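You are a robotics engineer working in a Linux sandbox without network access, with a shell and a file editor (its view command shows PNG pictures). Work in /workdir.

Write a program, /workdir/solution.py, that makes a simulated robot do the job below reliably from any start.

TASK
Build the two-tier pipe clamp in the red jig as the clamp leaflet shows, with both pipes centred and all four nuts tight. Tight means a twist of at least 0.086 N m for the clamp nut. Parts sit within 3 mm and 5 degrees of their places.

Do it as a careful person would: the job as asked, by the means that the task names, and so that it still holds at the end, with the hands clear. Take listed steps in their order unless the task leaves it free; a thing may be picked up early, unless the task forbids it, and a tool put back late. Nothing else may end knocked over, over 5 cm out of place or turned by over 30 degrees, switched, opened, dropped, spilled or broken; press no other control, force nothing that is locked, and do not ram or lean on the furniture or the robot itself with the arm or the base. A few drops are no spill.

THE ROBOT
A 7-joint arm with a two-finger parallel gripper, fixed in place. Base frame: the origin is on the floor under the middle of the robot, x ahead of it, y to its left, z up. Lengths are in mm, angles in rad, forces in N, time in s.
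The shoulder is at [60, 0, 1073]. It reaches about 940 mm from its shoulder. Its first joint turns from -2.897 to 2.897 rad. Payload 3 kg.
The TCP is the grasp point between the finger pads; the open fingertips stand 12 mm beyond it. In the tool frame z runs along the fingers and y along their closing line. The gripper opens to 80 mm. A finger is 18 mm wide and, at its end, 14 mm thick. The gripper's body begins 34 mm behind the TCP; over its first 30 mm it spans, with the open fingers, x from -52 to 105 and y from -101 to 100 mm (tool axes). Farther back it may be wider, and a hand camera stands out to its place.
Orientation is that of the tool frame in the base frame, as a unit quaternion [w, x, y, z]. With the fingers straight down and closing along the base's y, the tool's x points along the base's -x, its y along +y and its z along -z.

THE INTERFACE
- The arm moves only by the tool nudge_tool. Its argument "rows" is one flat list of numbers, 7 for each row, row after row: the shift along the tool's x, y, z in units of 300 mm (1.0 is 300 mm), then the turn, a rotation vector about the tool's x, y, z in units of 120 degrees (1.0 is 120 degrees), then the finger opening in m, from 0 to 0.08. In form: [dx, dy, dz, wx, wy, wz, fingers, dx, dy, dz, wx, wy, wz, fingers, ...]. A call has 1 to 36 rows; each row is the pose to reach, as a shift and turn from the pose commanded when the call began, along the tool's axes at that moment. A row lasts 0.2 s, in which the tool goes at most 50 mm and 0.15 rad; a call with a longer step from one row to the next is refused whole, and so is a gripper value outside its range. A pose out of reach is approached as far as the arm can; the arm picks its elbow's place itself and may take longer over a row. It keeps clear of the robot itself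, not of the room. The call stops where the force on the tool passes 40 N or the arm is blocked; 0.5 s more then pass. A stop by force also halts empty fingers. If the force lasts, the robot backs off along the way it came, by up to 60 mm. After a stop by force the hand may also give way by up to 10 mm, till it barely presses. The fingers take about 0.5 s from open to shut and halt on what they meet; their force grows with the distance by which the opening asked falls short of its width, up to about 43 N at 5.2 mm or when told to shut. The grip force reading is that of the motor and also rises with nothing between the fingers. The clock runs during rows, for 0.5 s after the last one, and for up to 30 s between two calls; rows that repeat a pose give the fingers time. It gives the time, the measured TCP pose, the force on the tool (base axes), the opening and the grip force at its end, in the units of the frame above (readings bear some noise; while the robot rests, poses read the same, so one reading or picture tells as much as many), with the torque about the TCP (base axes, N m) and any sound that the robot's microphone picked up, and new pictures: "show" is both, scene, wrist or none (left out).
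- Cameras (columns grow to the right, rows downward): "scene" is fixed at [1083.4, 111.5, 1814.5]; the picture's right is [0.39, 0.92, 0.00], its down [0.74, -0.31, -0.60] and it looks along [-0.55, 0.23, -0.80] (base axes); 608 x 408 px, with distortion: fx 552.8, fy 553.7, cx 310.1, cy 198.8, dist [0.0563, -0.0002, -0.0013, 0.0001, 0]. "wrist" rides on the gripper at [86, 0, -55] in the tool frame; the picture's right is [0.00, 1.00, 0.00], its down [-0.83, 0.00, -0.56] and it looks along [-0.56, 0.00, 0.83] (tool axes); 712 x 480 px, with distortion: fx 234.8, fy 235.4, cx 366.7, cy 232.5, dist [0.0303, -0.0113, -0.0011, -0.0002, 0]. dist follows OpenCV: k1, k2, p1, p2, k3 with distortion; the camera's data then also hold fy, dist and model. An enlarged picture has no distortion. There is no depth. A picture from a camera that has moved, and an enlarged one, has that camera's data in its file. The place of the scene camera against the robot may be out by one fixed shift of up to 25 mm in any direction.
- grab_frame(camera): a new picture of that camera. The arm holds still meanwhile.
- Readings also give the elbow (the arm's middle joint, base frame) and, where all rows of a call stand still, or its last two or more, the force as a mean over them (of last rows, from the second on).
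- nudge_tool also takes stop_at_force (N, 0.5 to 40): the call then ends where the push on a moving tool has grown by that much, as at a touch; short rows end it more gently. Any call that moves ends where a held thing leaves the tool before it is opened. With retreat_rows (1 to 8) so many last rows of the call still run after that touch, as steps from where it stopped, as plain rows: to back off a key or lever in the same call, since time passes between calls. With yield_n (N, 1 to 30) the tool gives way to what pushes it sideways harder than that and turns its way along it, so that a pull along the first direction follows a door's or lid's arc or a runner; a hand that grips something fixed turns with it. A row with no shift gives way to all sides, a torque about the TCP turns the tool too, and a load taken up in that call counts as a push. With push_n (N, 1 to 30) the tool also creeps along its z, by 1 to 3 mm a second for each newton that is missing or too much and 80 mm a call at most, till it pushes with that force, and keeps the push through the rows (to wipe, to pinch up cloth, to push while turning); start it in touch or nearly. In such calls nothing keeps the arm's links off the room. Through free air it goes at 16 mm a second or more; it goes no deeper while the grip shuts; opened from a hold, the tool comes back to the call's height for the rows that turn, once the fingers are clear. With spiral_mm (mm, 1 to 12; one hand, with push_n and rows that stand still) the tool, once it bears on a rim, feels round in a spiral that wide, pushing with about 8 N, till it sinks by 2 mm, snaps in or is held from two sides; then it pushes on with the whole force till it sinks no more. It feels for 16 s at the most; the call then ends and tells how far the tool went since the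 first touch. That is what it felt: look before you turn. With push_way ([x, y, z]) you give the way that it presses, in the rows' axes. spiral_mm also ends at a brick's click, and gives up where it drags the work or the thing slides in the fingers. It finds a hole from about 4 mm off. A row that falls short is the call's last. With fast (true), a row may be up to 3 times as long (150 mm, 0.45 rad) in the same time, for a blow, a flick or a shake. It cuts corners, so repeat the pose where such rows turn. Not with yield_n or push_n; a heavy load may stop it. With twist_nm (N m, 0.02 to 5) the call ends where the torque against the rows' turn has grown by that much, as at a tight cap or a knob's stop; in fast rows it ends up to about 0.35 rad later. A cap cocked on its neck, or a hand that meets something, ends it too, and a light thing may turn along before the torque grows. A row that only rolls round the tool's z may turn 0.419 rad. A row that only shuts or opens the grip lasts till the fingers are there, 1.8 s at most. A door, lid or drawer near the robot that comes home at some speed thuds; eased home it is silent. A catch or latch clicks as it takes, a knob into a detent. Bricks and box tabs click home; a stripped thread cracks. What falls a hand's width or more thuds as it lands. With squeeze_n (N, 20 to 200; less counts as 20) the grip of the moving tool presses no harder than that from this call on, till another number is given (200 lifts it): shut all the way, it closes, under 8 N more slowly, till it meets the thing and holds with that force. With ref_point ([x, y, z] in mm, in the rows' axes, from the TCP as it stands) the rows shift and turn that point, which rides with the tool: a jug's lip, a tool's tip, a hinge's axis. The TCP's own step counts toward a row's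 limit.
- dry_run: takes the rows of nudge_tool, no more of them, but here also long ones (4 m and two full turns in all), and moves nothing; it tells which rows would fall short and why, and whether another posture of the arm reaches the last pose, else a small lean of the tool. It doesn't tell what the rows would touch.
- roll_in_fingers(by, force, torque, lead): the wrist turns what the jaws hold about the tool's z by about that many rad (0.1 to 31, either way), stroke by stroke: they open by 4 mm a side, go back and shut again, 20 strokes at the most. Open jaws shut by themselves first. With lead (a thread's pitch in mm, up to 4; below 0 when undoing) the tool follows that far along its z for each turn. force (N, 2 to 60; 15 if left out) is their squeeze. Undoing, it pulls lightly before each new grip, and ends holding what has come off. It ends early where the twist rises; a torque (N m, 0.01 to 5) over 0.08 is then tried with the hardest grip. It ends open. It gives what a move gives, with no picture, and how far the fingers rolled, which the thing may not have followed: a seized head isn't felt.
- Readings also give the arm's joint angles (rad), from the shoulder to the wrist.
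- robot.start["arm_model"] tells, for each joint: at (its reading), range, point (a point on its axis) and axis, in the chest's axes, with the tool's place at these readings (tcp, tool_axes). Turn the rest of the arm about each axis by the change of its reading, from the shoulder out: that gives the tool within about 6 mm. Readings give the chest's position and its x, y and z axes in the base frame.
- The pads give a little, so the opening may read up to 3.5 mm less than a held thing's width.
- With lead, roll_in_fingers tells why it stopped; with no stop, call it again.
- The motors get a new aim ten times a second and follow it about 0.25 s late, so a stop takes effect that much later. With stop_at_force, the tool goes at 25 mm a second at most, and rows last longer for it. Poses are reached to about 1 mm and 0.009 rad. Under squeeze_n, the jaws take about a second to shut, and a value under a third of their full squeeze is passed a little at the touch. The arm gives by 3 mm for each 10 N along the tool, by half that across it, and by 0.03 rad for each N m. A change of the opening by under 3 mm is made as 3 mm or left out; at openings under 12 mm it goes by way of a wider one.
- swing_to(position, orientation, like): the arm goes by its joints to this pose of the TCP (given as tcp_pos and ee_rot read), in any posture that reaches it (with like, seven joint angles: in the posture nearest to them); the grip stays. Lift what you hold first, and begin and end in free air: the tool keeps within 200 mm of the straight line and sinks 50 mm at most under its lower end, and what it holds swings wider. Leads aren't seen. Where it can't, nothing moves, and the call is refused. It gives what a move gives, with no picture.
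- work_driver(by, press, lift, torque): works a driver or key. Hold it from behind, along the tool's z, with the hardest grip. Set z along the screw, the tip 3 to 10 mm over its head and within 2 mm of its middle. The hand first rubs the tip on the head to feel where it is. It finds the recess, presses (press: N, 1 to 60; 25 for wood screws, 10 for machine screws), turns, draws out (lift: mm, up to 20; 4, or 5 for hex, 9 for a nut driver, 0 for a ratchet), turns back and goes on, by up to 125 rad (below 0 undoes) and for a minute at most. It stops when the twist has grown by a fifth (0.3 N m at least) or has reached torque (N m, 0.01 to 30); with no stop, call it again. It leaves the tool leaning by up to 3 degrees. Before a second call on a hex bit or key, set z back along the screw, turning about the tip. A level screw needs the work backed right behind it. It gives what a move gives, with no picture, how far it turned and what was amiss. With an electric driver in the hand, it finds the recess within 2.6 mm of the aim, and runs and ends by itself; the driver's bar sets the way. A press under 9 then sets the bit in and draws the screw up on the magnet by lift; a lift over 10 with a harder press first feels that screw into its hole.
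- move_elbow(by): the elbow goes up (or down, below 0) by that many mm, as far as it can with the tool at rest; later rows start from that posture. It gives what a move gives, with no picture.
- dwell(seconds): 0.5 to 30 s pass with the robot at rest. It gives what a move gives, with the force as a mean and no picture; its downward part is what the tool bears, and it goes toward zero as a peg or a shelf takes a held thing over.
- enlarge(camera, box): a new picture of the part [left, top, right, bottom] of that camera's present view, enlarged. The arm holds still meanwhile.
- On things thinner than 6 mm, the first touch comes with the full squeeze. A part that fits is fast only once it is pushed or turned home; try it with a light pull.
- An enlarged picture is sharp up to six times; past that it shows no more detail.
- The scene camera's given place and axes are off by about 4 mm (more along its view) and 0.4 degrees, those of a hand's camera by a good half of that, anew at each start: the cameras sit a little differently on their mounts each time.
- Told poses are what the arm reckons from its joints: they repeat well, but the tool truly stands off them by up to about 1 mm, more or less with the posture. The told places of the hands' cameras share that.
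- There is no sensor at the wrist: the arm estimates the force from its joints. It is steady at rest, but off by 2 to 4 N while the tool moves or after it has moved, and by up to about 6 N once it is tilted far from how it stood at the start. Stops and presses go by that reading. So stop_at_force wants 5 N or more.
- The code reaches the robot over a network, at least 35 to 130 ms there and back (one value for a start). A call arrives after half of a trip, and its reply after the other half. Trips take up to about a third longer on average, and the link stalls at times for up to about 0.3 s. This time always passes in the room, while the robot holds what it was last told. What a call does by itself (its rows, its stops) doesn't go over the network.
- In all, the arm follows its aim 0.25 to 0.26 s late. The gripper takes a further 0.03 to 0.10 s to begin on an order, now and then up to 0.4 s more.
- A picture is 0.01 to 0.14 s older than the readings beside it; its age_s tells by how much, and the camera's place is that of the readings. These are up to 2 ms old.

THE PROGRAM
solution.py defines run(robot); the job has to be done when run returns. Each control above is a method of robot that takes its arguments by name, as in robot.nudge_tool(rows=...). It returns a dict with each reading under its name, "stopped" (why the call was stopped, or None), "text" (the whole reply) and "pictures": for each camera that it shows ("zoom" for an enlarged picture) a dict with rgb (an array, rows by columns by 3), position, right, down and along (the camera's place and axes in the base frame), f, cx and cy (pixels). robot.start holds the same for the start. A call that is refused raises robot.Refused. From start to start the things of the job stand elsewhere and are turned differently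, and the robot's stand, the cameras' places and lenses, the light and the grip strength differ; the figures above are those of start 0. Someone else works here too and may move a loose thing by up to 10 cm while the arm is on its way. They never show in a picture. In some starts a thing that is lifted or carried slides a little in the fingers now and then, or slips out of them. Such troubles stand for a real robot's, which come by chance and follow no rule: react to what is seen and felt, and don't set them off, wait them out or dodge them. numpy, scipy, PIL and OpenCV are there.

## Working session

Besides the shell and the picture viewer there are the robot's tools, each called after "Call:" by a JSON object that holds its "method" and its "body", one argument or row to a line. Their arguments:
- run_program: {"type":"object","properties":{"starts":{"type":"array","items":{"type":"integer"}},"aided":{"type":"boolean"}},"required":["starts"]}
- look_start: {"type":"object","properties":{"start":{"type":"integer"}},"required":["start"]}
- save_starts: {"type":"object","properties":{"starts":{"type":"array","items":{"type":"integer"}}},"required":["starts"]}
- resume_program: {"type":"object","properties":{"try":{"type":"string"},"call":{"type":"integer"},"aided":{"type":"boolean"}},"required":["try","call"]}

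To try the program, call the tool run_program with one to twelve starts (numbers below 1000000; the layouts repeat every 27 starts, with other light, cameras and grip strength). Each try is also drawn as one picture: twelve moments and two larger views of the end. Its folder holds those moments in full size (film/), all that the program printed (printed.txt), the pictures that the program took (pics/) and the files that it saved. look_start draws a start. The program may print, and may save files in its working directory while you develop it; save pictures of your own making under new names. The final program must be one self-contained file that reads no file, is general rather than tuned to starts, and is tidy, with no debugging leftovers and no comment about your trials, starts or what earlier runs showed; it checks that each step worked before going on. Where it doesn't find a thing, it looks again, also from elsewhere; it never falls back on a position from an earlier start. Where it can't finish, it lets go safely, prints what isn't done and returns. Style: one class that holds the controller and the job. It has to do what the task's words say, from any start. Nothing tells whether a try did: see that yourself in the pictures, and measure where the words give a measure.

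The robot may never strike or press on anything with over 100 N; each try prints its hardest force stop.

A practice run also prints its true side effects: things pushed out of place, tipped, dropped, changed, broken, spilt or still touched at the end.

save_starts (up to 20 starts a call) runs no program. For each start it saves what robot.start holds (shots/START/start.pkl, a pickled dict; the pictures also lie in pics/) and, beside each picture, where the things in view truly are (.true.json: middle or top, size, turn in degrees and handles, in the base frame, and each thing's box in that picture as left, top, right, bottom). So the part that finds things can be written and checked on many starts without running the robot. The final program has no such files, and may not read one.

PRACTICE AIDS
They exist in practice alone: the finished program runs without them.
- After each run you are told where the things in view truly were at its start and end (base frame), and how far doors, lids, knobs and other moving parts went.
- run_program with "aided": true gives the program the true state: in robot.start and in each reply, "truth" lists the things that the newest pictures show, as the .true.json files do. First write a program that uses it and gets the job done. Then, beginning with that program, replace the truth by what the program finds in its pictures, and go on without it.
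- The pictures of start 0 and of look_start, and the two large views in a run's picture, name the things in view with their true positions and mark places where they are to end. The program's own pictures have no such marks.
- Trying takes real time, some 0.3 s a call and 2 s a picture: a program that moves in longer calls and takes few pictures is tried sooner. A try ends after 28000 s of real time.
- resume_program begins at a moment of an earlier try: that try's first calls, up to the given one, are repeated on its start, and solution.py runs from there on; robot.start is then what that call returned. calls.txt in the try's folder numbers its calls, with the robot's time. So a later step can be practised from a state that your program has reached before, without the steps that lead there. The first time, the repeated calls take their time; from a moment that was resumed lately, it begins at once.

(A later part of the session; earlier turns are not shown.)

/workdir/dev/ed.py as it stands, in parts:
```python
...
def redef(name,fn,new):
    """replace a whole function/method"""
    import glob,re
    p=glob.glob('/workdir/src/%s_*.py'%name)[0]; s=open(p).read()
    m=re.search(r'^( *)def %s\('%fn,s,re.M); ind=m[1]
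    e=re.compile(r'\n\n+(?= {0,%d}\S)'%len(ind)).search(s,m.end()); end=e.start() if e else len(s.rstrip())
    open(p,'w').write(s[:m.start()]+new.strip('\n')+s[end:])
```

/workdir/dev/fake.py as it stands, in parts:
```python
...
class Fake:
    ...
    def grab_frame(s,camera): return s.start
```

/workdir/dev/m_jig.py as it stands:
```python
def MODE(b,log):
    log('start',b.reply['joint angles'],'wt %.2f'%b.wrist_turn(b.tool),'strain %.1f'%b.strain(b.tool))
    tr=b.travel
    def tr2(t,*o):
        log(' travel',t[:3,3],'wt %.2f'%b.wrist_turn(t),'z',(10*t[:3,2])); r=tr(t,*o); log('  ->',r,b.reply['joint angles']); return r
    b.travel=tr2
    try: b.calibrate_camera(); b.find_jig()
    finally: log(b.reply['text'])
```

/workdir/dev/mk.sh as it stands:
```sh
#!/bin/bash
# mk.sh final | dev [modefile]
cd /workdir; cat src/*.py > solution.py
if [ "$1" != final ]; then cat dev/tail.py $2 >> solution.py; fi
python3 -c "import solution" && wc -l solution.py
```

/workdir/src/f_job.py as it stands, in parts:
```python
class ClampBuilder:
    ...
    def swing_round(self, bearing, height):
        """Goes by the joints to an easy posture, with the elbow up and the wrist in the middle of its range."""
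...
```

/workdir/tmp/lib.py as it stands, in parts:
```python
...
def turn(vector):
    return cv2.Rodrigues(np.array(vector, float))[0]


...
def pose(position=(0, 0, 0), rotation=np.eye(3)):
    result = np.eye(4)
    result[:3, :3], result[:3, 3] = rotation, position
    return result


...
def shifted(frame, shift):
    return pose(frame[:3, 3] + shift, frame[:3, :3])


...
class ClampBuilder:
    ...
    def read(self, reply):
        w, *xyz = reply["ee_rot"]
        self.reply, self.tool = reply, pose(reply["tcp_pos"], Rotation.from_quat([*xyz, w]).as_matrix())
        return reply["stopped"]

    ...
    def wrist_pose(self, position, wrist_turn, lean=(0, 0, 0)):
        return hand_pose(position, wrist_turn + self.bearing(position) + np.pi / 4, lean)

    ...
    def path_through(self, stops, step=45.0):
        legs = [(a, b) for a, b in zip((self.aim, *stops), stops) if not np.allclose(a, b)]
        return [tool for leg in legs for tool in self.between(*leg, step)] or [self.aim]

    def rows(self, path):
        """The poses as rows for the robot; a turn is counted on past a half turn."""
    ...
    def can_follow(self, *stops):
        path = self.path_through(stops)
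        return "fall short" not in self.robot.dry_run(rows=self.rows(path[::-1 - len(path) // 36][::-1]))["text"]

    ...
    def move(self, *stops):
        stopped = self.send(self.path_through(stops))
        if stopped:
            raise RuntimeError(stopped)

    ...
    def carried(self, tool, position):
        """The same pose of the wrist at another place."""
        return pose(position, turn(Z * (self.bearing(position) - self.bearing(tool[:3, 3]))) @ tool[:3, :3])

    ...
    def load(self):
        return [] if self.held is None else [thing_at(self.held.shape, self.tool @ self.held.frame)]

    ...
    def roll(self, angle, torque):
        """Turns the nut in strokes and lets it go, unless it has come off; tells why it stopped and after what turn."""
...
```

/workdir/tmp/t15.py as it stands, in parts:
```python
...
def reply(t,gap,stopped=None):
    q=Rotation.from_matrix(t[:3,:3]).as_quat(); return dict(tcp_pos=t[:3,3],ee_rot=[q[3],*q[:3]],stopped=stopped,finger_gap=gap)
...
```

```bash
cd /workdir && cut -c1-260 runs/045_start154/log.txt | awk '!/DRY/ || c++<6' | head -120; cut -c1-200 runs/045_start154/calls.txt | grep -v dry_run | head -40
```

```text
   0.0 start [0.97, -0.787, 0.93, 2.405, 0.623, 1.33, 1.557] wt -2.87 strain 65.4
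   0.9   v1 best_fit fingers m0.77 d [-2.1 -0.1  4.4] a0.1 at [-145.2  359.1 1101.5] y179.9 t180.0
   0.9  travel [ 147.4  600.7 1116.2] wt -0.73 z [-0.2 -2.2 -9.8]
   0.9    DRY would fall short: row 3, 6, 7, 8, 9, 10, 11, 12 (row 3: the arm would meet the robot's body; short by 20.0 mm and 0.07 rad; another posture of the arm reaches the last pose)
   0.9   -> False [0.97, -0.787, 0.93, 2.405, 0.623, 1.33, 1.557]
   0.9  travel [ 135.1  459.2 1116.2] wt 2.43 z [ 0.2  2.2 -9.8]
   0.9    DRY would fall short: row 10, 11, 12, 13, 14, 15, 16, 17, 18, 19, 20, 21, 22, 23, 24, 25, 26, 27, 28, 29, 30, 31, 32, 33 (row 10: the arm would meet the robot's body; short by 4.0 mm and 0.052 rad; anothe
   0.9   -> False [0.97, -0.787, 0.93, 2.405, 0.623, 1.33, 1.557]
   0.9  travel [ 136.7  531.1 1123.3] wt -0.73 z [  0.1  -0.2 -10. ]
   0.9    DRY would fall short: row 3, 5, 6, 7, 8, 9, 10, 11, 12 (row 3: the arm would meet the robot's body; short by 9.0 mm and 0.035 rad; another posture of the arm reaches the last pose)
   0.9   -> False [0.97, -0.787, 0.93, 2.405, 0.623, 1.33, 1.557]
   0.9  travel [ 145.9  528.8 1123.3] wt 2.42 z [ -0.1   0.2 -10. ]
   0.9    DRY would fall short: row 8, 10, 15, 16, 17, 18, 19, 20, 21, 22, 23, 24, 25, 26, 27, 28, 29, 30, 31, 32, 33 (row 8: the arm would meet the robot's body; short by 5.0 mm and 0.07 rad; another posture of th
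   0.9   -> False [0.97, -0.787, 0.93, 2.405, 0.623, 1.33, 1.557]
   0.9  travel [ 124.9  392.3 1095.2] wt 2.43 z [ 0.5  4.  -9.1]
   0.9    DRY would fall short: row 15, 16, 17, 18, 19, 20, 21, 22, 23, 24, 25, 26, 27, 28, 29, 30, 31, 32, 33 (row 15: the arm would meet the robot's body; short by 8.0 mm and 0.14 rad; another posture of the arm 
   0.9   -> False [0.97, -0.787, 0.93, 2.405, 0.623, 1.33, 1.557]
   0.9  travel [ 125.9  461.4 1116.4] wt -0.74 z [ 0.4  1.8 -9.8]
   0.9    DRY would fall short: row 4, 5, 6, 7, 8, 9, 10, 11 (row 4: the arm would meet the robot's body; short by 18.0 mm and 0.087 rad; another posture of the arm reaches the last pose)
   0.9   -> False [0.97, -0.787, 0.93, 2.405, 0.623, 1.33, 1.557]
   0.9  travel [ 115.7  394.5 1095.5] wt -0.74 z [ 0.7  3.6 -9.3]
   0.9   -> False [0.97, -0.787, 0.93, 2.405, 0.623, 1.33, 1.557]
   0.9  travel [ 171.4  604.4 1116.2] wt -0.71 z [-0.2 -2.2 -9.8]
   0.9   -> False [0.97, -0.787, 0.93, 2.405, 0.623, 1.33, 1.557]
   0.9  travel [ 171.4  536.4 1122.9] wt 2.45 z [ -0.1   0.2 -10. ]
   0.9   -> False [0.97, -0.787, 0.93, 2.405, 0.623, 1.33, 1.557]
   0.9  travel [ 148.4  599.7 1116.2] wt -0.72 z [-0.2 -2.2 -9.8]
   0.9   -> False [0.97, -0.787, 0.93, 2.405, 0.623, 1.33, 1.557]
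   0.9  travel [ 137.4  458.  1116.2] wt 2.44 z [ 0.2  2.2 -9.8]
   0.9   -> False [0.97, -0.787, 0.93, 2.405, 0.623, 1.33, 1.557]
   0.9  travel [ 137.5  530.5 1123.4] wt -0.72 z [  0.1  -0.2 -10. ]
   0.9   -> False [0.97, -0.787, 0.93, 2.405, 0.623, 1.33, 1.557]
   0.9  travel [ 148.3  527.2 1123.4] wt 2.44 z [ -0.1   0.2 -10. ]
   0.9   -> False [0.97, -0.787, 0.93, 2.405, 0.623, 1.33, 1.557]
   0.9  travel [ 127.   391.6 1095.2] wt 2.44 z [ 0.5  4.  -9.1]
   0.9   -> False [0.97, -0.787, 0.93, 2.405, 0.623, 1.33, 1.557]
   0.9  travel [ 126.7  461.3 1116.5] wt -0.73 z [ 0.4  1.7 -9.8]
   0.9   -> False [0.97, -0.787, 0.93, 2.405, 0.623, 1.33, 1.557]
   0.9  travel [ 116.2  394.9 1095.9] wt -0.73 z [ 0.7  3.6 -9.3]
   0.9   -> False [0.97, -0.787, 0.93, 2.405, 0.623, 1.33, 1.557]
   0.9  travel [ 147.7  600.3 1116.2] wt -0.73 z [-0.2 -2.2 -9.8]
   0.9   -> False [0.97, -0.787, 0.93, 2.405, 0.623, 1.33, 1.557]
   0.9  travel [ 135.3  458.7 1116.2] wt 2.43 z [ 0.2  2.2 -9.8]
   0.9   -> False [0.97, -0.787, 0.93, 2.405, 0.623, 1.33, 1.557]
   0.9  travel [ 136.9  530.8 1123.4] wt -0.73 z [  0.1  -0.2 -10. ]
   0.9   -> False [0.97, -0.787, 0.93, 2.405, 0.623, 1.33, 1.557]
   0.9  travel [ 146.1  528.2 1123.4] wt 2.42 z [ -0.1   0.2 -10. ]
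   0.9   -> False [0.97, -0.787, 0.93, 2.405, 0.623, 1.33, 1.557]
   0.9  travel [ 125.   392.  1095.2] wt 2.43 z [ 0.5  4.  -9.1]
   0.9   -> False [0.97, -0.787, 0.93, 2.405, 0.623, 1.33, 1.557]
   0.9  travel [ 126.2  461.2 1116.4] wt -0.74 z [ 0.4  1.8 -9.8]
   0.9   -> False [0.97, -0.787, 0.93, 2.405, 0.623, 1.33, 1.557]
   0.9  travel [ 115.9  394.5 1095.6] wt -0.74 z [ 0.7  3.6 -9.3]
   0.9   -> False [0.97, -0.787, 0.93, 2.405, 0.623, 1.33, 1.557]
   0.9  travel [ 147.3  600.6 1116.2] wt -0.73 z [-0.2 -2.2 -9.8]
   0.9   -> False [0.97, -0.787, 0.93, 2.405, 0.623, 1.33, 1.557]
   0.9  travel [ 135.6  459.  1116.2] wt 2.43 z [ 0.2  2.2 -9.8]
   0.9   -> False [0.97, -0.787, 0.93, 2.405, 0.623, 1.33, 1.557]
   0.9  travel [ 136.6  531.  1123.3] wt -0.73 z [  0.1  -0.2 -10. ]
   0.9   -> False [0.97, -0.787, 0.93, 2.405, 0.623, 1.33, 1.557]
   0.9  travel [ 146.3  528.6 1123.3] wt 2.43 z [ -0.1   0.2 -10. ]
   0.9   -> False [0.97, -0.787, 0.93, 2.405, 0.623, 1.33, 1.557]
   0.9  travel [ 125.3  392.2 1095.2] wt 2.43 z [ 0.5  4.  -9.1]
   0.9   -> False [0.97, -0.787, 0.93, 2.405, 0.623, 1.33, 1.557]
   0.9  travel [ 125.9  461.3 1116.4] wt -0.73 z [ 0.4  1.8 -9.8]
   0.9   -> False [0.97, -0.787, 0.93, 2.405, 0.623, 1.33, 1.557]
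   0.9  travel [ 115.5  394.4 1095.5] wt -0.74 z [ 0.7  3.6 -9.3]
   0.9   -> False [0.97, -0.787, 0.93, 2.405, 0.623, 1.33, 1.557]
   0.9  travel [ 147.9  600.  1116.2] wt -0.72 z [-0.2 -2.2 -9.8]
   0.9   -> False [0.97, -0.787, 0.93, 2.405, 0.623, 1.33, 1.557]
   0.9  travel [ 136.9  458.4 1116.2] wt 2.44 z [ 0.2  2.2 -9.8]
   0.9   -> False [0.97, -0.787, 0.93, 2.405, 0.623, 1.33, 1.557]
   0.9  travel [ 137.1  530.7 1123.4] wt -0.73 z [  0.1  -0.2 -10. ]
   0.9   -> False [0.97, -0.787, 0.93, 2.405, 0.623, 1.33, 1.557]
   0.9  travel [ 147.7  527.7 1123.4] wt 2.44 z [ -0.1   0.2 -10. ]
   0.9   -> False [0.97, -0.787, 0.93, 2.405, 0.623, 1.33, 1.557]
   0.9  travel [ 126.5  391.8 1095.2] wt 2.44 z [ 0.5  4.  -9.1]
   0.9   -> False [0.97, -0.787, 0.93, 2.405, 0.623, 1.33, 1.557]
   0.9  travel [ 126.2  461.3 1116.4] wt -0.73 z [ 0.4  1.7 -9.8]
   0.9   -> False [0.97, -0.787, 0.93, 2.405, 0.623, 1.33, 1.557]
   0.9  travel [ 115.8  394.7 1095.7] wt -0.73 z [ 0.7  3.6 -9.3]
   0.9   -> False [0.97, -0.787, 0.93, 2.405, 0.623, 1.33, 1.557]
   0.9  travel [ 171.7  605.6 1116.2] wt -0.71 z [-0.2 -2.2 -9.8]
   0.9   -> False [0.97, -0.787, 0.93, 2.405, 0.623, 1.33, 1.557]
   0.9  travel [ 172.   537.9 1122.9] wt 2.45 z [ -0.2   0.2 -10. ]
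   0.9   -> False [0.97, -0.787, 0.93, 2.405, 0.623, 1.33, 1.557]
   0.9  travel [ 147.4  601.1 1116.2] wt -0.74 z [-0.2 -2.2 -9.8]
   0.9   -> False [0.97, -0.787, 0.93, 2.405, 0.623, 1.33, 1.557]
   0.9  travel [ 134.6  459.6 1116.2] wt 2.42 z [ 0.2  2.2 -9.8]
   0.9   -> False [0.97, -0.787, 0.93, 2.405, 0.623, 1.33, 1.557]
   0.9  travel [ 136.7  531.4 1123.3] wt -0.74 z [  0.1  -0.2 -10. ]
   0.9   -> False [0.97, -0.787, 0.93, 2.405, 0.623, 1.33, 1.557]
   0.9  travel [ 145.3  529.3 1123.3] wt 2.42 z [ -0.1   0.2 -10. ]
   0.9   -> False [0.97, -0.787, 0.93, 2.405, 0.623, 1.33, 1.557]
   0.9  travel [ 124.3  392.7 1095.2] wt 2.42 z [ 0.5  4.  -9.1]
   0.9   -> False [0.97, -0.787, 0.93, 2.405, 0.623, 1.33, 1.557]
   0.9  travel [ 126.1  461.7 1116.3] wt -0.74 z [ 0.4  1.8 -9.8]
   0.9   -> False [0.97, -0.787, 0.93, 2.405, 0.623, 1.33, 1.557]
   0.9  travel [ 115.8  394.7 1095.5] wt -0.74 z [ 0.7  3.7 -9.3]
   0.9   -> False [0.97, -0.787, 0.93, 2.405, 0.623, 1.33, 1.557]
   0.9  travel [ 172.3  602.9 1116.2] wt -0.73 z [-0.3 -2.2 -9.8]
   0.9   -> False [0.97, -0.787, 0.93, 2.405, 0.623, 1.33, 1.557]
   0.9 clock: 0.9
tcp_pos: [-143.1, 359.2, 1097.1]
ee_rot: [0.0, 0.0, 1.0, 0.0]
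wrist_force: [0.1, -0.1, 0.0]
mean force: [0.14, 0.0, -0.01]
ft_torque: [0.0, 0.01, 0.0]
finger_gap: 80.0
grip_force: 0.0
joint angles: [0.97, -0.787, 0.93, 2.405, 0.623, 1.33, 1.557]
elbow: [-100.9, -117.8, 1330.9]
joints allow a turn about the tool's z of: [0.873, -0.524]
chest position: [-0.2, 0.1, 1072.9]
chest axes: [[1.0, 0.0, 0.0], [0.0, 1.0, 0.0], [0.0, 0.0, 1.0]]
   0.9 Traceback (most recent call last):
  File "solution.py", line 1790, in run
    try: MODE(b,log)
         ~~~~^^^^^^^
  File "solution.py", line 1802, in MODE
1 0.9 s nudge_tool
2 1.0 s enlarge
3 1.5 s grab_frame
11 2.6 s grab_frame
14 3.2 s grab_frame
22 4.2 s grab_frame
23 4.6 s grab_frame
31 5.7 s grab_frame
32 6.0 s grab_frame
40 7.2 s grab_frame
41 7.5 s grab_frame
49 8.6 s grab_frame
52 9.2 s grab_frame
60 10.3 s grab_frame
```

View /workdir/runs/045_start154/film.png

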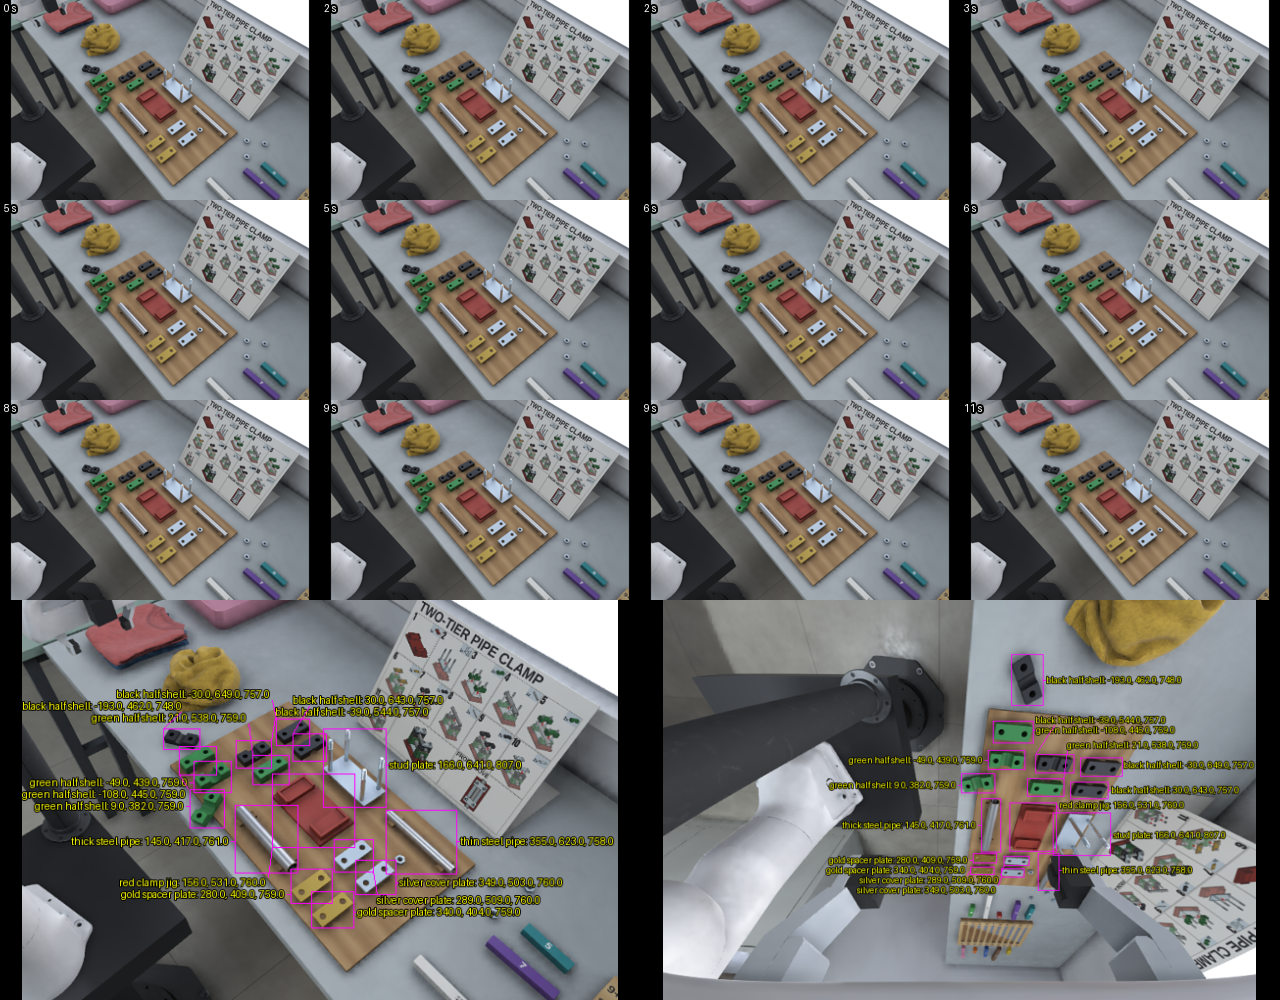

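```bash
cd /workdir && cat > dev/m_probe.py <<'EOF'
def MODE(b,log):
    r=b.robot
    def dr(name,t):
        print(name, r.dry_run(rows=b.rows(b.path_through([t])))['text'][:150])
    for v in [(100,0,0),(200,0,0),(-100,0,0),(0,100,0),(0,200,0),(0,0,100),(0,0,-100),(100,100,0),(200,200,0),(150,100,-80),(300,0,0)]:
        dr(str(v),shifted(b.aim,np.array(v,float)))
    for bearing in (1.3,0):
      for like in (True,False):
        tool=b.wrist_pose(b.shoulder*(1,1,0)+turn(Z*bearing)@(480,0,1127),0)
        q=np.roll(Rotation.from_matrix(tool[:3,:3]).as_quat(),1)
        try:
            k=dict(like=[bearing,0,0,2.3,0,1,-np.pi/4]) if like else {}
            a=r.swing_to(position=tool[:3,3].tolist(),orientation=q.tolist(),**k); print('ok',bearing,like,a['joint angles']); return
        except r.Refused as e: print('refused',bearing,like,str(e)[:250])
    for by in (60,):
        try: a=r.move_elbow(by=by); print(a['text'][:500]); b.read(a)
        except r.Refused as e: print('refused',e)
    for v in [(200,0,0),(200,200,0)]: dr(str(v),shifted(b.aim,np.array(v,float)))
EOF
dev/mk.sh dev dev/m_probe.py
```

```text
1813 solution.py
```

Call:
{"method": "run_program", "body": {
  "starts": [154]
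}}

```text
start 154: the program ran to its end; ended at 3 s after 18 calls; force stops 0; side effects: none; picture: runs/046_start154/film.png
truly, at the start (base frame, mm): red clamp jig middle [156.0, 531.0, 760.0], turned -5.0 degrees; stud plate middle [166.0, 641.0, 807.0], turned -5.0 degrees; green half shell middle [9.0, 382.0, 759.0], turned 17.0 degrees; green half shell middle [-49.0, 439.0, 759.0], turned -5.0 degrees; thick steel pipe middle [145.0, 417.0, 761.0], turned -96.0 degrees; green half shell middle [-108.0, 445.0, 759.0], turned -5.0 degrees; green half shell middle [21.0, 538.0, 759.0], turned -5.0 degrees; gold spacer plate middle [280.0, 409.0, 759.0], turned -5.0 degrees; gold spacer plate middle [340.0, 404.0, 759.0], turned -5.0 degrees; black half shell middle [-39.0, 544.0, 757.0], turned -5.0 degrees; black half shell middle [-193.0, 462.0, 748.0], turned 119.0 degrees; thin steel pipe middle [355.0, 623.0, 758.0], turned 85.0 degrees; black half shell middle [30.0, 643.0, 757.0], turned -5.0 degrees; black half shell middle [-30.0, 649.0, 757.0], turned -5.0 degrees; silver cover plate middle [289.0, 509.0, 760.0], turned -5.0 degrees; silver cover plate middle [349.0, 503.0, 760.0], turned -5.0 degrees
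truly, at the end (base frame, mm): red clamp jig middle [156.0, 531.0, 760.0], turned -5.0 degrees; stud plate middle [166.0, 641.0, 807.0], turned -5.0 degrees; green half shell middle [9.0, 382.0, 759.0], turned 17.0 degrees; green half shell middle [-49.0, 439.0, 759.0], turned -5.0 degrees; thick steel pipe middle [145.0, 417.0, 761.0], turned -96.0 degrees; green half shell middle [-108.0, 445.0, 759.0], turned -5.0 degrees; green half shell middle [21.0, 538.0, 759.0], turned -5.0 degrees; gold spacer plate middle [280.0, 409.0, 759.0], turned -5.0 degrees; gold spacer plate middle [340.0, 404.0, 759.0], turned -5.0 degrees; black half shell middle [-39.0, 544.0, 757.0], turned -5.0 degrees; black half shell middle [-193.0, 462.0, 748.0], turned 119.0 degrees; thin steel pipe middle [355.0, 623.0, 758.0], turned 85.0 degrees; black half shell middle [30.0, 643.0, 757.0], turned -5.0 degrees; black half shell middle [-30.0, 649.0, 757.0], turned -5.0 degrees; silver cover plate middle [289.0, 509.0, 760.0], turned -5.0 degrees; silver cover plate middle [349.0, 503.0, 760.0], turned -5.0 degrees
(100, 0, 0) would fall short: row 3 (row 3: the arm would meet the robot's body; short by 11.0 mm and 0.0 rad; another posture of the arm reaches the last pose)
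(200, 0, 0) would fall short: row 3, 4, 5 (row 3: the arm would meet the robot's body; short by 29.0 mm and 0.0 rad; another posture of the arm reaches the last p
(-100, 0, 0) every row is in reach
(0, 100, 0) every row is in reach
(0, 200, 0) would fall short: row 5 (row 5: the arm would meet the robot's body; short by 10.0 mm and 0.0 rad; another posture of the arm reaches the last pose)
(0, 0, 100) every row is in reach
(0, 0, -100) every row is in reach
(100, 100, 0) would fall short: row 3 (row 3: the arm would meet the robot's body; short by 7.0 mm and 0.0 rad; another posture of the arm reaches the last pose)
(200, 200, 0) would fall short: row 5, 6, 7 (row 5: the arm would meet the robot's body; short by 9.0 mm and 0.0 rad; another posture of the arm reaches the last po
(150, 100, -80) would fall short: row 3, 4, 5 (row 3: the arm would meet the robot's body; short by 30.0 mm and 0.0 rad; another posture of the arm reaches the last p
(300, 0, 0) would fall short: row 3, 4, 5, 6, 7 (row 3: the arm would meet the robot's body; short by 43.0 mm and 0.0 rad; another posture of the arm reaches the 
refused 1.3 True it found no way there; nothing moved
refused 1.3 False it found no way there; nothing moved
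refused 0 True it found no way there; nothing moved
refused 0 False it found no way there; nothing moved
clock: 2.7
tcp_pos: [-143.1, 359.3, 1097.1]
ee_rot: [0.0, 0.0, 1.0, 0.0]
wrist_force: [-0.2, -0.7, 0.3]
ft_torque: [0.17, -0.06, -0.02]
finger_gap: 80.0
grip_force: 0.0
joint angles: [1.054, -0.717, 0.878, 2.414, 0.555, 1.283, 1.616]
elbow: [-77.8, -115.1, 1346.0]
out of reach, approached as far as the arm can: row 1
chest position: [-0.2, 0.1, 1072.9]
chest axes: [[1.0, 0.0, 0.0], [0.0, 1.0, 0.0], [0.0, 0.0, 1.0]]
(200, 0, 0) would fall short: row 3, 4, 5 (row 3: the arm would meet the robot's body; short by 29.0 mm and 0.0 rad; another posture of the arm reaches the last p
(200, 200, 0) would fall short: row 5, 6, 7 (row 5: the arm would meet the robot's body; short by 9.0 mm and 0.0 rad; another posture of the arm reaches the last po
built 0 real 11 []
```

```bash
cd /workdir && cat > dev/m_probe.py <<'EOF'
def MODE(b,log):
    r=b.robot
    for wt in (0,-2):
      tool=b.wrist_pose(b.shoulder*(1,1,0)+turn(Z*1.3)@(480,0,1127),wt); ok=[]
      for v in product((-150,0,150),(-100,0,150,300),(-100,0,150,300)):
        if b.can_follow(shifted(b.aim,np.array(v,float)),tool): ok.append(v)
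      print(wt,ok)
    for v in [(0,0,0),(0,100,0),(0,0,100),(0,100,100),(50,100,0)]:
      for wt in (-2,-1,0):
        a=shifted(b.aim,np.array(v,float)); w=b.wrist_pose(a[:3,3],wt)
        print(v,wt,b.can_follow(a,w),b.can_follow(a,w,b.wrist_pose(tool[:3,3],wt)),end='; ')
EOF
dev/mk.sh dev dev/m_probe.py; python3 - <<'EOF'
import pickle,glob
print(glob.glob('/workdir/shots/154/*')+glob.glob('/workdir/runs/045_start154/pics/*')[:6])
EOF
```

```text
1806 solution.py
['/workdir/shots/154/start.pkl', '/workdir/shots/154/pics', '/workdir/runs/045_start154/pics/015_scene.json', '/workdir/runs/045_start154/pics/057_scene.png', '/workdir/runs/045_start154/pics/053_wrist.png', '/workdir/runs/045_start154/pics/033_wrist.json', '/workdir/runs/045_start154/pics/000_scene.png', '/workdir/runs/045_start154/pics/033_wrist.png']
```

Call:
{"method": "run_program", "body": {
  "starts": [154]
}}

```text
start 154: the program ran to its end; ended at 16 s after 126 calls; force stops 0; side effects: none; picture: runs/047_start154/film.png
truly, at the start (base frame, mm): red clamp jig middle [156.0, 531.0, 760.0], turned -5.0 degrees; stud plate middle [166.0, 641.0, 807.0], turned -5.0 degrees; green half shell middle [9.0, 382.0, 759.0], turned 17.0 degrees; green half shell middle [-49.0, 439.0, 759.0], turned -5.0 degrees; thick steel pipe middle [145.0, 417.0, 761.0], turned -96.0 degrees; green half shell middle [-108.0, 445.0, 759.0], turned -5.0 degrees; green half shell middle [21.0, 538.0, 759.0], turned -5.0 degrees; gold spacer plate middle [280.0, 409.0, 759.0], turned -5.0 degrees; gold spacer plate middle [340.0, 404.0, 759.0], turned -5.0 degrees; black half shell middle [-39.0, 544.0, 757.0], turned -5.0 degrees; black half shell middle [-193.0, 462.0, 748.0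], turned 119.0 degrees; thin steel pipe middle [355.0, 623.0, 758.0], turned 85.0 degrees; black half shell middle [30.0, 643.0, 757.0], turned -5.0 degrees; black half shell middle [-30.0, 649.0, 757.0], turned -5.0 degrees; silver cover plate middle [289.0, 509.0, 760.0], turned -5.0 degrees; silver cover plate middle [349.0, 503.0, 760.0], turned -5.0 degrees
truly, at the end (base frame, mm): red clamp jig middle [156.0, 531.0, 760.0], turned -5.0 degrees; stud plate middle [166.0, 641.0, 807.0], turned -5.0 degrees; green half shell middle [9.0, 382.0, 759.0], turned 17.0 degrees; green half shell middle [-49.0, 439.0, 759.0], turned -5.0 degrees; thick steel pipe middle [145.0, 417.0, 761.0], turned -96.0 degrees; green half shell middle [-108.0, 445.0, 759.0], turned -5.0 degrees; green half shell middle [21.0, 538.0, 759.0], turned -5.0 degrees; gold spacer plate middle [280.0, 409.0, 759.0], turned -5.0 degrees; gold spacer plate middle [340.0, 404.0, 759.0], turned -5.0 degrees; black half shell middle [-39.0, 544.0, 757.0], turned -5.0 degrees; black half shell middle [-193.0, 462.0, 748.0], turned 119.0 degrees; thin steel pipe middle [355.0, 623.0, 758.0], turned 85.0 degrees; black half shell middle [30.0, 643.0, 757.0], turned -5.0 degrees; black half shell middle [-30.0, 649.0, 757.0], turned -5.0 degrees; silver cover plate middle [289.0, 509.0, 760.0], turned -5.0 degrees; silver cover plate middle [349.0, 503.0, 760.0], turned -5.0 degrees
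0 []
-2 []
(0, 0, 0) -2 True False; (0, 0, 0) -1 True False; (0, 0, 0) 0 True False; (0, 100, 0) -2 True False; (0, 100, 0) -1 True False; (0, 100, 0) 0 True False; (0, 0, 100) -2 True False; (0, 0, 100) -1 True False; (0, 0, 100) 0 True False; (0, 100, 100) -2 True False; (0, 100, 100) -1 True False; (0, 100, 100) 0 True False; (50, 100, 0) -2 True False; (50, 100, 0) -1 True False; (50, 100, 0) 0 True False; built 0 real 67 []
```

View /workdir/runs/045_start154/pics/033_wrist.png

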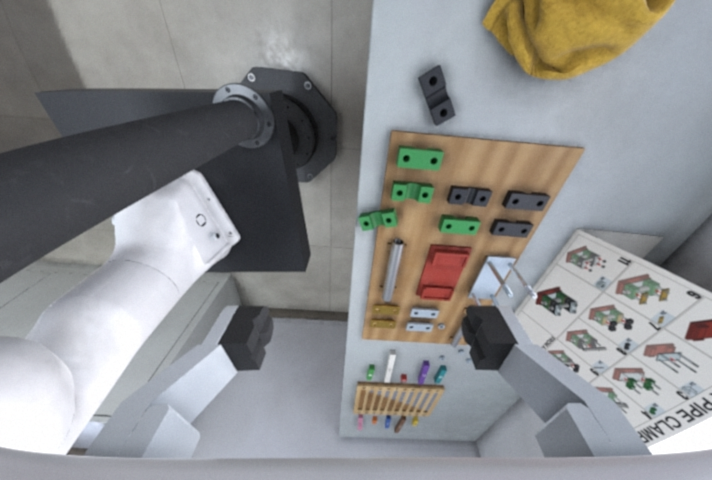

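```bash
cd /workdir && cat runs/045_start154/pics/033_wrist.json; cat runs/045_start154/pics/015_scene.json; python3 - <<'EOF'
import pickle
for s in (154,424,373,181):
    d=pickle.load(open(f'/workdir/shots/{s}/start.pkl','rb')); print(s,d['tcp_pos'],d['elbow'],d['joint angles'],d['pictures']['scene']['position']); print(d['arm_model']['point'])
EOF
```

```text
{"position": [-227.9, 358.8, 1150.8], "right": [0.0, 1.0, -0.0], "down": [0.8272, 0.0, 0.5618], "along": [0.5618, -0.0001, -0.8272], "f": 234.8, "cx": 366.7, "cy": 232.5, "fy": 235.4, "dist": [0.0303, -0.0113, -0.0011, -0.0002, 0], "model": "radial", "age_s": 0.141}{"position": [629.5, 92.3, 1631.0], "right": [0.6996, 0.7145, 0.0], "down": [0.5583, -0.5467, -0.624], "along": [-0.4459, 0.4366, -0.7814], "f": 552.8, "cx": 310.1, "cy": 198.8, "fy": 553.7, "dist": [0.0563, -0.0002, -0.0013, 0.0001, 0], "model": "radial", "age_s": 0.111}154 [-143.0, 359.2, 1097.1] [-100.9, -117.8, 1330.9] [0.97, -0.787, 0.93, 2.405, 0.623, 1.33, 1.557] [ 629.5   92.3 1631. ]
[[60.0, 0.0, 0.0], [60.0, 0.0, 0.0], [-66.5, -184.5, 223.2], [-101.3, -118.4, 258.1], [-144.4, 271.1, 231.2], [-144.4, 271.1, 231.2], [-143.2, 359.0, 124.1]]
424 [-87.0, 401.2, 997.8] [21.8, -14.9, 1397.0] [1.471, -0.288, 0.452, 2.559, 0.166, 0.85, 1.798] [ 7.3250e+02 -2.0000e-01  1.4836e+03]
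[[60.0, 0.0, 0.0], [60.0, 0.0, 0.0], [51.1, -89.4, 303.0], [22.3, -15.0, 324.1], [-67.4, 315.5, 131.7], [-67.4, 315.5, 131.7], [-87.1, 401.1, 24.6]]
373 [-76.6, 367.5, 1054.7] [58.0, -71.0, 1392.1] [1.744, -0.466, 0.176, 2.581, 0.093, 1.023, 1.852] [ 889.7  212.4 1522.8]
[[60.0, 0.0, 0.0], [60.0, 0.0, 0.0], [84.3, -139.9, 282.3], [57.7, -70.9, 318.8], [-52.5, 283.0, 188.7], [-52.5, 283.0, 188.7], [-76.9, 367.5, 81.7]]
181 [-67.8, 405.0, 1043.5] [21.1, -39.0, 1395.0] [1.438, -0.37, 0.422, 2.505, 0.18, 0.986, 1.735] [ 814.5  167.  1507.4]
[[60.0, 0.0, 0.0], [60.0, 0.0, 0.0], [44.9, -113.5, 294.5], [20.7, -39.5, 321.8], [-53.4, 318.2, 177.5], [-53.4, 318.2, 177.5], [-67.8, 405.0, 70.4]]
```

```bash
cd /workdir && python3 - <<'EOF'
import pickle,cv2,numpy as np
ims=[]
for s in (154,424,373,181):
    d=pickle.load(open(f'/workdir/shots/{s}/start.pkl','rb')); ims.append(np.hstack([cv2.resize(d['pictures'][c]['rgb'],(534,360)) for c in('wrist','scene')]))
cv2.imwrite('tmp/a.png',np.vstack(ims)[:,:,::-1])
EOF
```

```text
(no output)
```

View /workdir/tmp/a.png

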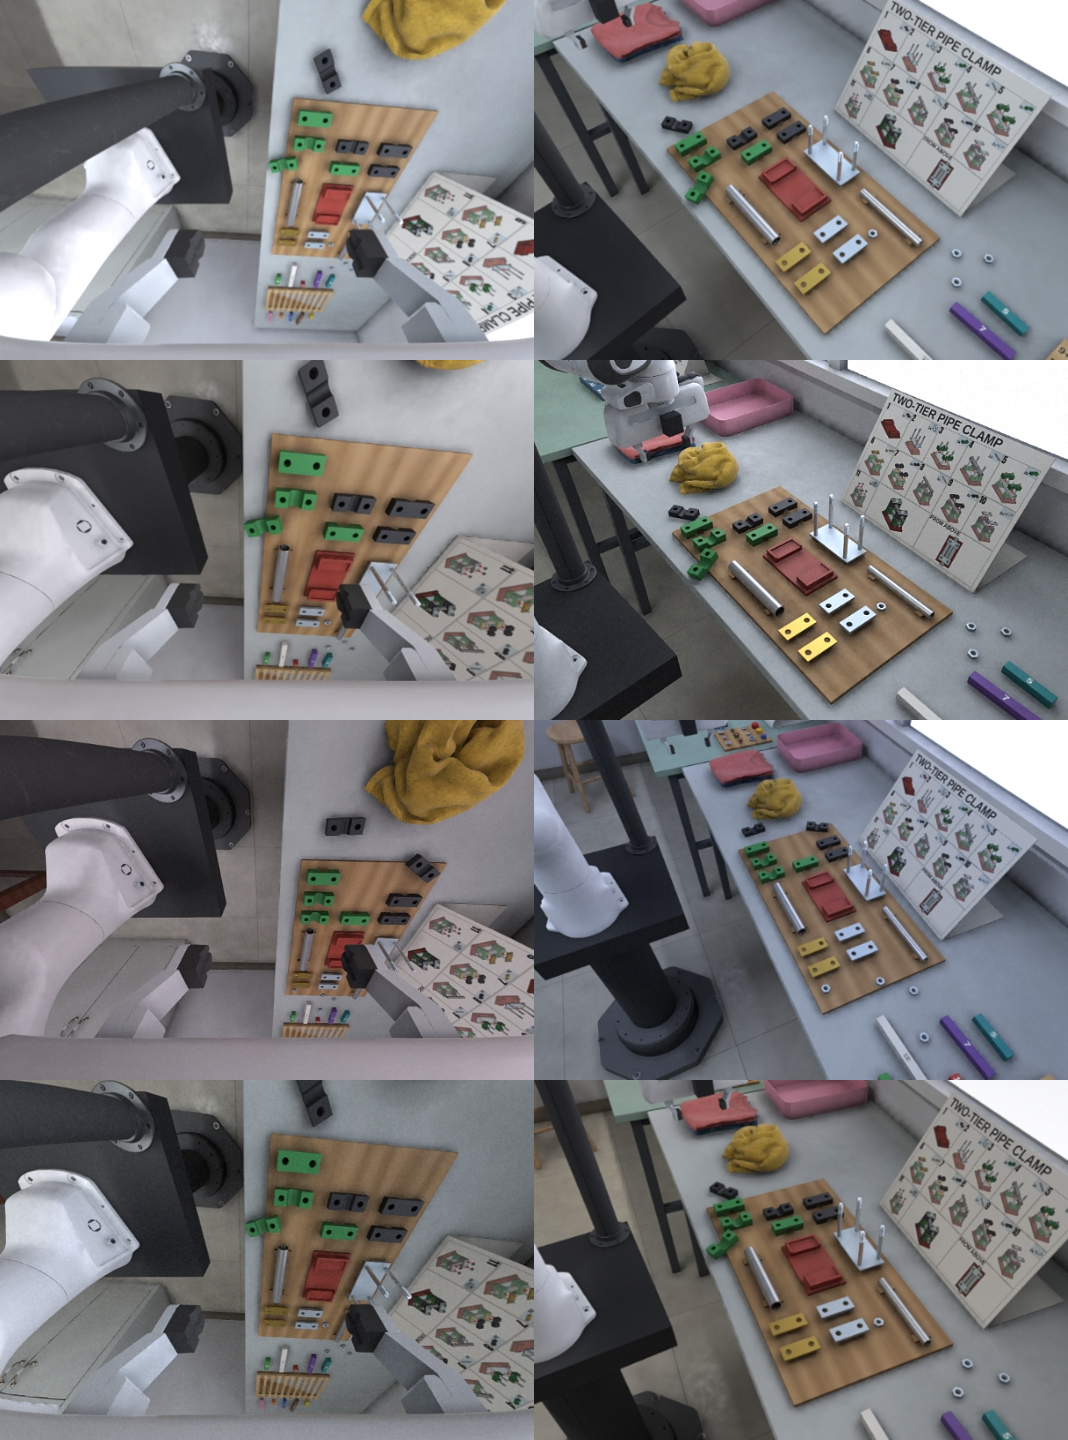

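```bash
cd /workdir && cat > dev/m_probe.py <<'EOF'
def MODE(b,log):
    r=b.robot
    def sw(name,tool,like=None):
        q=np.roll(Rotation.from_matrix(tool[:3,:3]).as_quat(),1)
        try:
            k=dict(like=like) if like else {}
            a=r.swing_to(position=tool[:3,3].tolist(),orientation=q.tolist(),**k); b.read(a); b.aim=b.tool; print('ok',name,a['joint angles'],a['tcp_pos'],a['stopped']); return True
        except r.Refused as e: print('refused',name,str(e)[:60])
    front=lambda: sw('front',b.wrist_pose(b.shoulder*(1,1,0)+turn(Z*0.65)@(480,0,1127),0),[0.65,0,0,2.3,0,1,-np.pi/4])
    def over():
        for h in (800,650):
            if sw('over%d'%h,pose(b.shoulder+h*Z)): return True
    if over() and front(): return
    for bearing in (2.4,2.7,3.0,3.3):
        t=b.carried(b.aim,b.shoulder*(1,1,0)+turn(Z*bearing)@(480,0,1200))
        ok=b.can_follow(t); print(bearing,ok)
        if ok:
            b.move(t); print(b.reply['joint angles'])
            if front() or over() and front(): break
    r.grab_frame(camera='wrist')
EOF
dev/mk.sh dev dev/m_probe.py
```

```text
1815 solution.py
```

Call:
{"method": "run_program", "body": {
  "starts": [154]
}}

```text
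start 154: the program ran to its end; ended at 12 s after 16 calls; force stops 0; side effects: none; picture: runs/048_start154/film.png
truly, at the start (base frame, mm): red clamp jig middle [156.0, 531.0, 760.0], turned -5.0 degrees; stud plate middle [166.0, 641.0, 807.0], turned -5.0 degrees; green half shell middle [9.0, 382.0, 759.0], turned 17.0 degrees; green half shell middle [-49.0, 439.0, 759.0], turned -5.0 degrees; thick steel pipe middle [145.0, 417.0, 761.0], turned -96.0 degrees; green half shell middle [-108.0, 445.0, 759.0], turned -5.0 degrees; green half shell middle [21.0, 538.0, 759.0], turned -5.0 degrees; gold spacer plate middle [280.0, 409.0, 759.0], turned -5.0 degrees; gold spacer plate middle [340.0, 404.0, 759.0], turned -5.0 degrees; black half shell middle [-39.0, 544.0, 757.0], turned -5.0 degrees; black half shell middle [-193.0, 462.0, 748.0], turned 119.0 degrees; thin steel pipe middle [355.0, 623.0, 758.0], turned 85.0 degrees; black half shell middle [30.0, 643.0, 757.0], turned -5.0 degrees; black half shell middle [-30.0, 649.0, 757.0], turned -5.0 degrees; silver cover plate middle [289.0, 509.0, 760.0], turned -5.0 degrees; silver cover plate middle [349.0, 503.0, 760.0], turned -5.0 degrees
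truly, at the end (base frame, mm): red clamp jig middle [156.0, 531.0, 760.0], turned -5.0 degrees; stud plate middle [166.0, 641.0, 807.0], turned -5.0 degrees; green half shell middle [9.0, 382.0, 759.0], turned 17.0 degrees; green half shell middle [-49.0, 439.0, 759.0], turned -5.0 degrees; thick steel pipe middle [145.0, 417.0, 761.0], turned -96.0 degrees; green half shell middle [-108.0, 445.0, 759.0], turned -5.0 degrees; green half shell middle [21.0, 538.0, 759.0], turned -5.0 degrees; gold spacer plate middle [280.0, 409.0, 759.0], turned -5.0 degrees; gold spacer plate middle [340.0, 404.0, 759.0], turned -5.0 degrees; black half shell middle [-39.0, 544.0, 757.0], turned -5.0 degrees; black half shell middle [-193.0, 462.0, 748.0], turned 119.0 degrees; thin steel pipe middle [355.0, 623.0, 758.0], turned 85.0 degrees; black half shell middle [30.0, 643.0, 757.0], turned -5.0 degrees; black half shell middle [-30.0, 649.0, 757.0], turned -5.0 degrees; silver cover plate middle [289.0, 509.0, 760.0], turned -5.0 degrees; silver cover plate middle [349.0, 503.0, 760.0], turned -5.0 degrees
refused over800 it found no way there; nothing moved
refused over650 it found no way there; nothing moved
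2.4 True
[1.016, -0.682, 1.038, 1.983, 0.572, 1.553, 1.613]
refused front it found no way there; nothing moved
refused over800 it found no way there; nothing moved
refused over650 it found no way there; nothing moved
2.7 True
[1.239, -0.757, 1.056, 1.972, 0.642, 1.604, 1.555]
refused front it found no way there; nothing moved
refused over800 it found no way there; nothing moved
refused over650 it found no way there; nothing moved
3.0 True
[1.48, -0.841, 1.059, 1.969, 0.707, 1.646, 1.503]
ok front [0.663, -0.239, -0.012, 2.19, -0.002, 1.19, -0.785] [442.7, 291.3, 1127.0] None
built 0 real 12 []
```

```bash
cd /workdir && cat dev/ed.py && python3 - <<'EOF'
import sys; sys.path.insert(0,'dev')
from ed import *
redef('f','swing_round','''    def swing_round(self, bearing, height):
        """Goes by the joints to an easy posture, with the elbow up and the wrist in the middle of its range.
        An arm that is caught behind the post on its stand first draws back from it."""
        def place(angle, rise=0):
            return self.shoulder * (1, 1, 0) + turn(Z * angle) @ (480, 0, height + rise)

        tool = self.wrist_pose(place(bearing), 0)
        orientation = np.roll(Rotation.from_matrix(tool[:3, :3]).as_quat(), 1)
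        for _ in range(6):
            with suppress(self.robot.Refused):
                self.read(self.robot.swing_to(position=tool[:3, 3].tolist(), orientation=orientation.tolist(),
                                              like=[bearing, 0, 0, 2.3, 0, 1, -np.pi / 4]))
                break
            now = self.bearing(self.aim[:3, 3])
            back = self.carried(self.aim, place(np.clip(now + 0.35 * np.sign(now), -3.1, 3.1), 70))
            if not 1.6 < abs(now) < 3.05 or not self.can_follow(back):
                break
            self.move(back)
        self.aim, self.unreachable = self.tool, []
''')
EOF
grep -n "def swing_round" -A24 src/f_job.py | tail -6; dev/mk.sh dev dev/m_jig.py
```

```text
def rep(name,*pairs):
    import glob
    p=glob.glob('/workdir/src/%s_*.py'%name)[0] if len(name)==1 else '/workdir/'+name; s=open(p).read()
    for a,b in zip(pairs[::2],pairs[1::2]):
        assert s.count(a)==1,(s.count(a),a); s=s.replace(a,b)
    open(p,'w').write(s)
def redef(name,fn,new):
    """replace a whole function/method"""
    import glob,re
    p=glob.glob('/workdir/src/%s_*.py'%name)[0]; s=open(p).read()
    m=re.search(r'^( *)def %s\('%fn,s,re.M); ind=m[1]
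    e=re.compile(r'\n\n+(?= {0,%d}\S)'%len(ind)).search(s,m.end()); end=e.start() if e else len(s.rstrip())
    open(p,'w').write(s[:m.start()]+new.strip('\n')+s[end:])
185-
186-    def carried(self, tool, position):
187-        """The same pose of the wrist at another place."""
188-        return pose(position, turn(Z * (self.bearing(position) - self.bearing(tool[:3, 3]))) @ tool[:3, :3])
189-
190-    # ------------------------------------------------------------ keeping clear
1814 solution.py
```

Call:
{"method": "run_program", "body": {
  "starts": [154]
}}

```text
start 154: the program ran to its end; ended at 29 s after 83 calls; force stops 0; side effects: none; picture: runs/049_start154/film.png
truly, at the start (base frame, mm): red clamp jig middle [156.0, 531.0, 760.0], turned -5.0 degrees; stud plate middle [166.0, 641.0, 807.0], turned -5.0 degrees; green half shell middle [9.0, 382.0, 759.0], turned 17.0 degrees; green half shell middle [-49.0, 439.0, 759.0], turned -5.0 degrees; thick steel pipe middle [145.0, 417.0, 761.0], turned -96.0 degrees; green half shell middle [-108.0, 445.0, 759.0], turned -5.0 degrees; green half shell middle [21.0, 538.0, 759.0], turned -5.0 degrees; gold spacer plate middle [280.0, 409.0, 759.0], turned -5.0 degrees; gold spacer plate middle [340.0, 404.0, 759.0], turned -5.0 degrees; black half shell middle [-39.0, 544.0, 757.0], turned -5.0 degrees; black half shell middle [-193.0, 462.0, 748.0], turned 119.0 degrees; thin steel pipe middle [355.0, 623.0, 758.0], turned 85.0 degrees; black half shell middle [30.0, 643.0, 757.0], turned -5.0 degrees; black half shell middle [-30.0, 649.0, 757.0], turned -5.0 degrees; silver cover plate middle [289.0, 509.0, 760.0], turned -5.0 degrees; silver cover plate middle [349.0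, 503.0, 760.0], turned -5.0 degrees
truly, at the end (base frame, mm): red clamp jig middle [156.0, 531.0, 760.0], turned -5.0 degrees; stud plate middle [166.0, 641.0, 807.0], turned -5.0 degrees; green half shell middle [9.0, 382.0, 759.0], turned 17.0 degrees; green half shell middle [-49.0, 439.0, 759.0], turned -5.0 degrees; thick steel pipe middle [145.0, 417.0, 761.0], turned -96.0 degrees; green half shell middle [-108.0, 445.0, 759.0], turned -5.0 degrees; green half shell middle [21.0, 538.0, 759.0], turned -5.0 degrees; gold spacer plate middle [280.0, 409.0, 759.0], turned -5.0 degrees; gold spacer plate middle [340.0, 404.0, 759.0], turned -5.0 degrees; black half shell middle [-39.0, 544.0, 757.0], turned -5.0 degrees; black half shell middle [-193.0, 462.0, 748.0], turned 119.0 degrees; thin steel pipe middle [355.0, 623.0, 758.0], turned 85.0 degrees; black half shell middle [30.0, 643.0, 757.0], turned -5.0 degrees; black half shell middle [-30.0, 649.0, 757.0], turned -5.0 degrees; silver cover plate middle [289.0, 509.0, 760.0], turned -5.0 degrees; silver cover plate middle [349.0, 503.0, 760.0], turned -5.0 degrees
built 0 real 63 []
```

```bash
cd /workdir && grep -v -e DRY -e '-> False' -e ' travel' runs/049_start154/log.txt | cut -c1-220 | head -30; grep -v dry_run runs/049_start154/calls.txt | tr '\n' ';'; grep -A1 ' travel' runs/049_start154/log.txt | grep -B1 -e '-> True'
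```

```text
   0.0 start [0.97, -0.787, 0.93, 2.405, 0.623, 1.33, 1.557] wt -2.87 strain 65.4
   0.8   v1 best_fit fingers m0.77 d [-2.1 -0.1  4.4] a0.1 at [-145.2  359.1 1101.5] y179.9 t180.0
   8.3    call swing_to {'position': [441.92022330354683, -290.38947475329894, 1127.1], 'orientation': [0.0, -0.06764738086337975, 0.9977092922601878, 0.0], 'like': [-0.65, 0, 0, 2.3, 0, 1, -0.7853981633974483]} ->  t 22
  29.1   -> True [0.646, 0.469, 0.995, 1.508, -0.358, 1.595, 0.187]
  29.1   v2 best_fit jig m0.81 d [  1.4  -0.4 -34.9] a0.2 at [155.1 531.2 760.3] y174.8 t0.0
  29.1 clock: 29.1
tcp_pos: [147.5, 598.9, 1115.3]
ee_rot: [-0.079, -0.668, 0.736, -0.075]
wrist_force: [-0.2, 0.6, -0.8]
ft_torque: [0.02, 0.0, -0.02]
finger_gap: 80.0
grip_force: 0.1
joint angles: [0.646, 0.469, 0.995, 1.508, -0.358, 1.595, 0.187]
elbow: [165.1, 164.9, 1334.9]
joints allow a turn about the tool's z of: [1.92, -4.189]
chest position: [-0.2, 0.1, 1072.9]
chest axes: [[1.0, 0.0, 0.0], [0.0, 1.0, -0.0001], [0.0, 0.0001, 1.0]]
1 0.8 s nudge_tool;2 0.9 s enlarge;3 1.5 s grab_frame;11 2.6 s grab_frame;15 4.8 s nudge_tool;17 6.4 s nudge_tool;19 8.3 s nudge_tool;20 8.5 s grab_frame;28 9.6 s grab_frame;37 10.9 s grab_frame;45 11.9 s grab_frame;54 13.2 s grab_frame;62 14.4 s grab_frame;71 22.8 s swing_to;72 22.9 s grab_frame;74 28.3 s nudge_tool;75 29.1 s nudge_tool;76 29.2 s grab_frame;77 29.4 s enlarge;  22.8  travel [ 149.   599.3 1116.2] wt -0.73 z [-0.2 -2.2 -9.8]
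  29.1   -> True [0.646, 0.469, 0.995, 1.508, -0.358, 1.595, 0.187]
```

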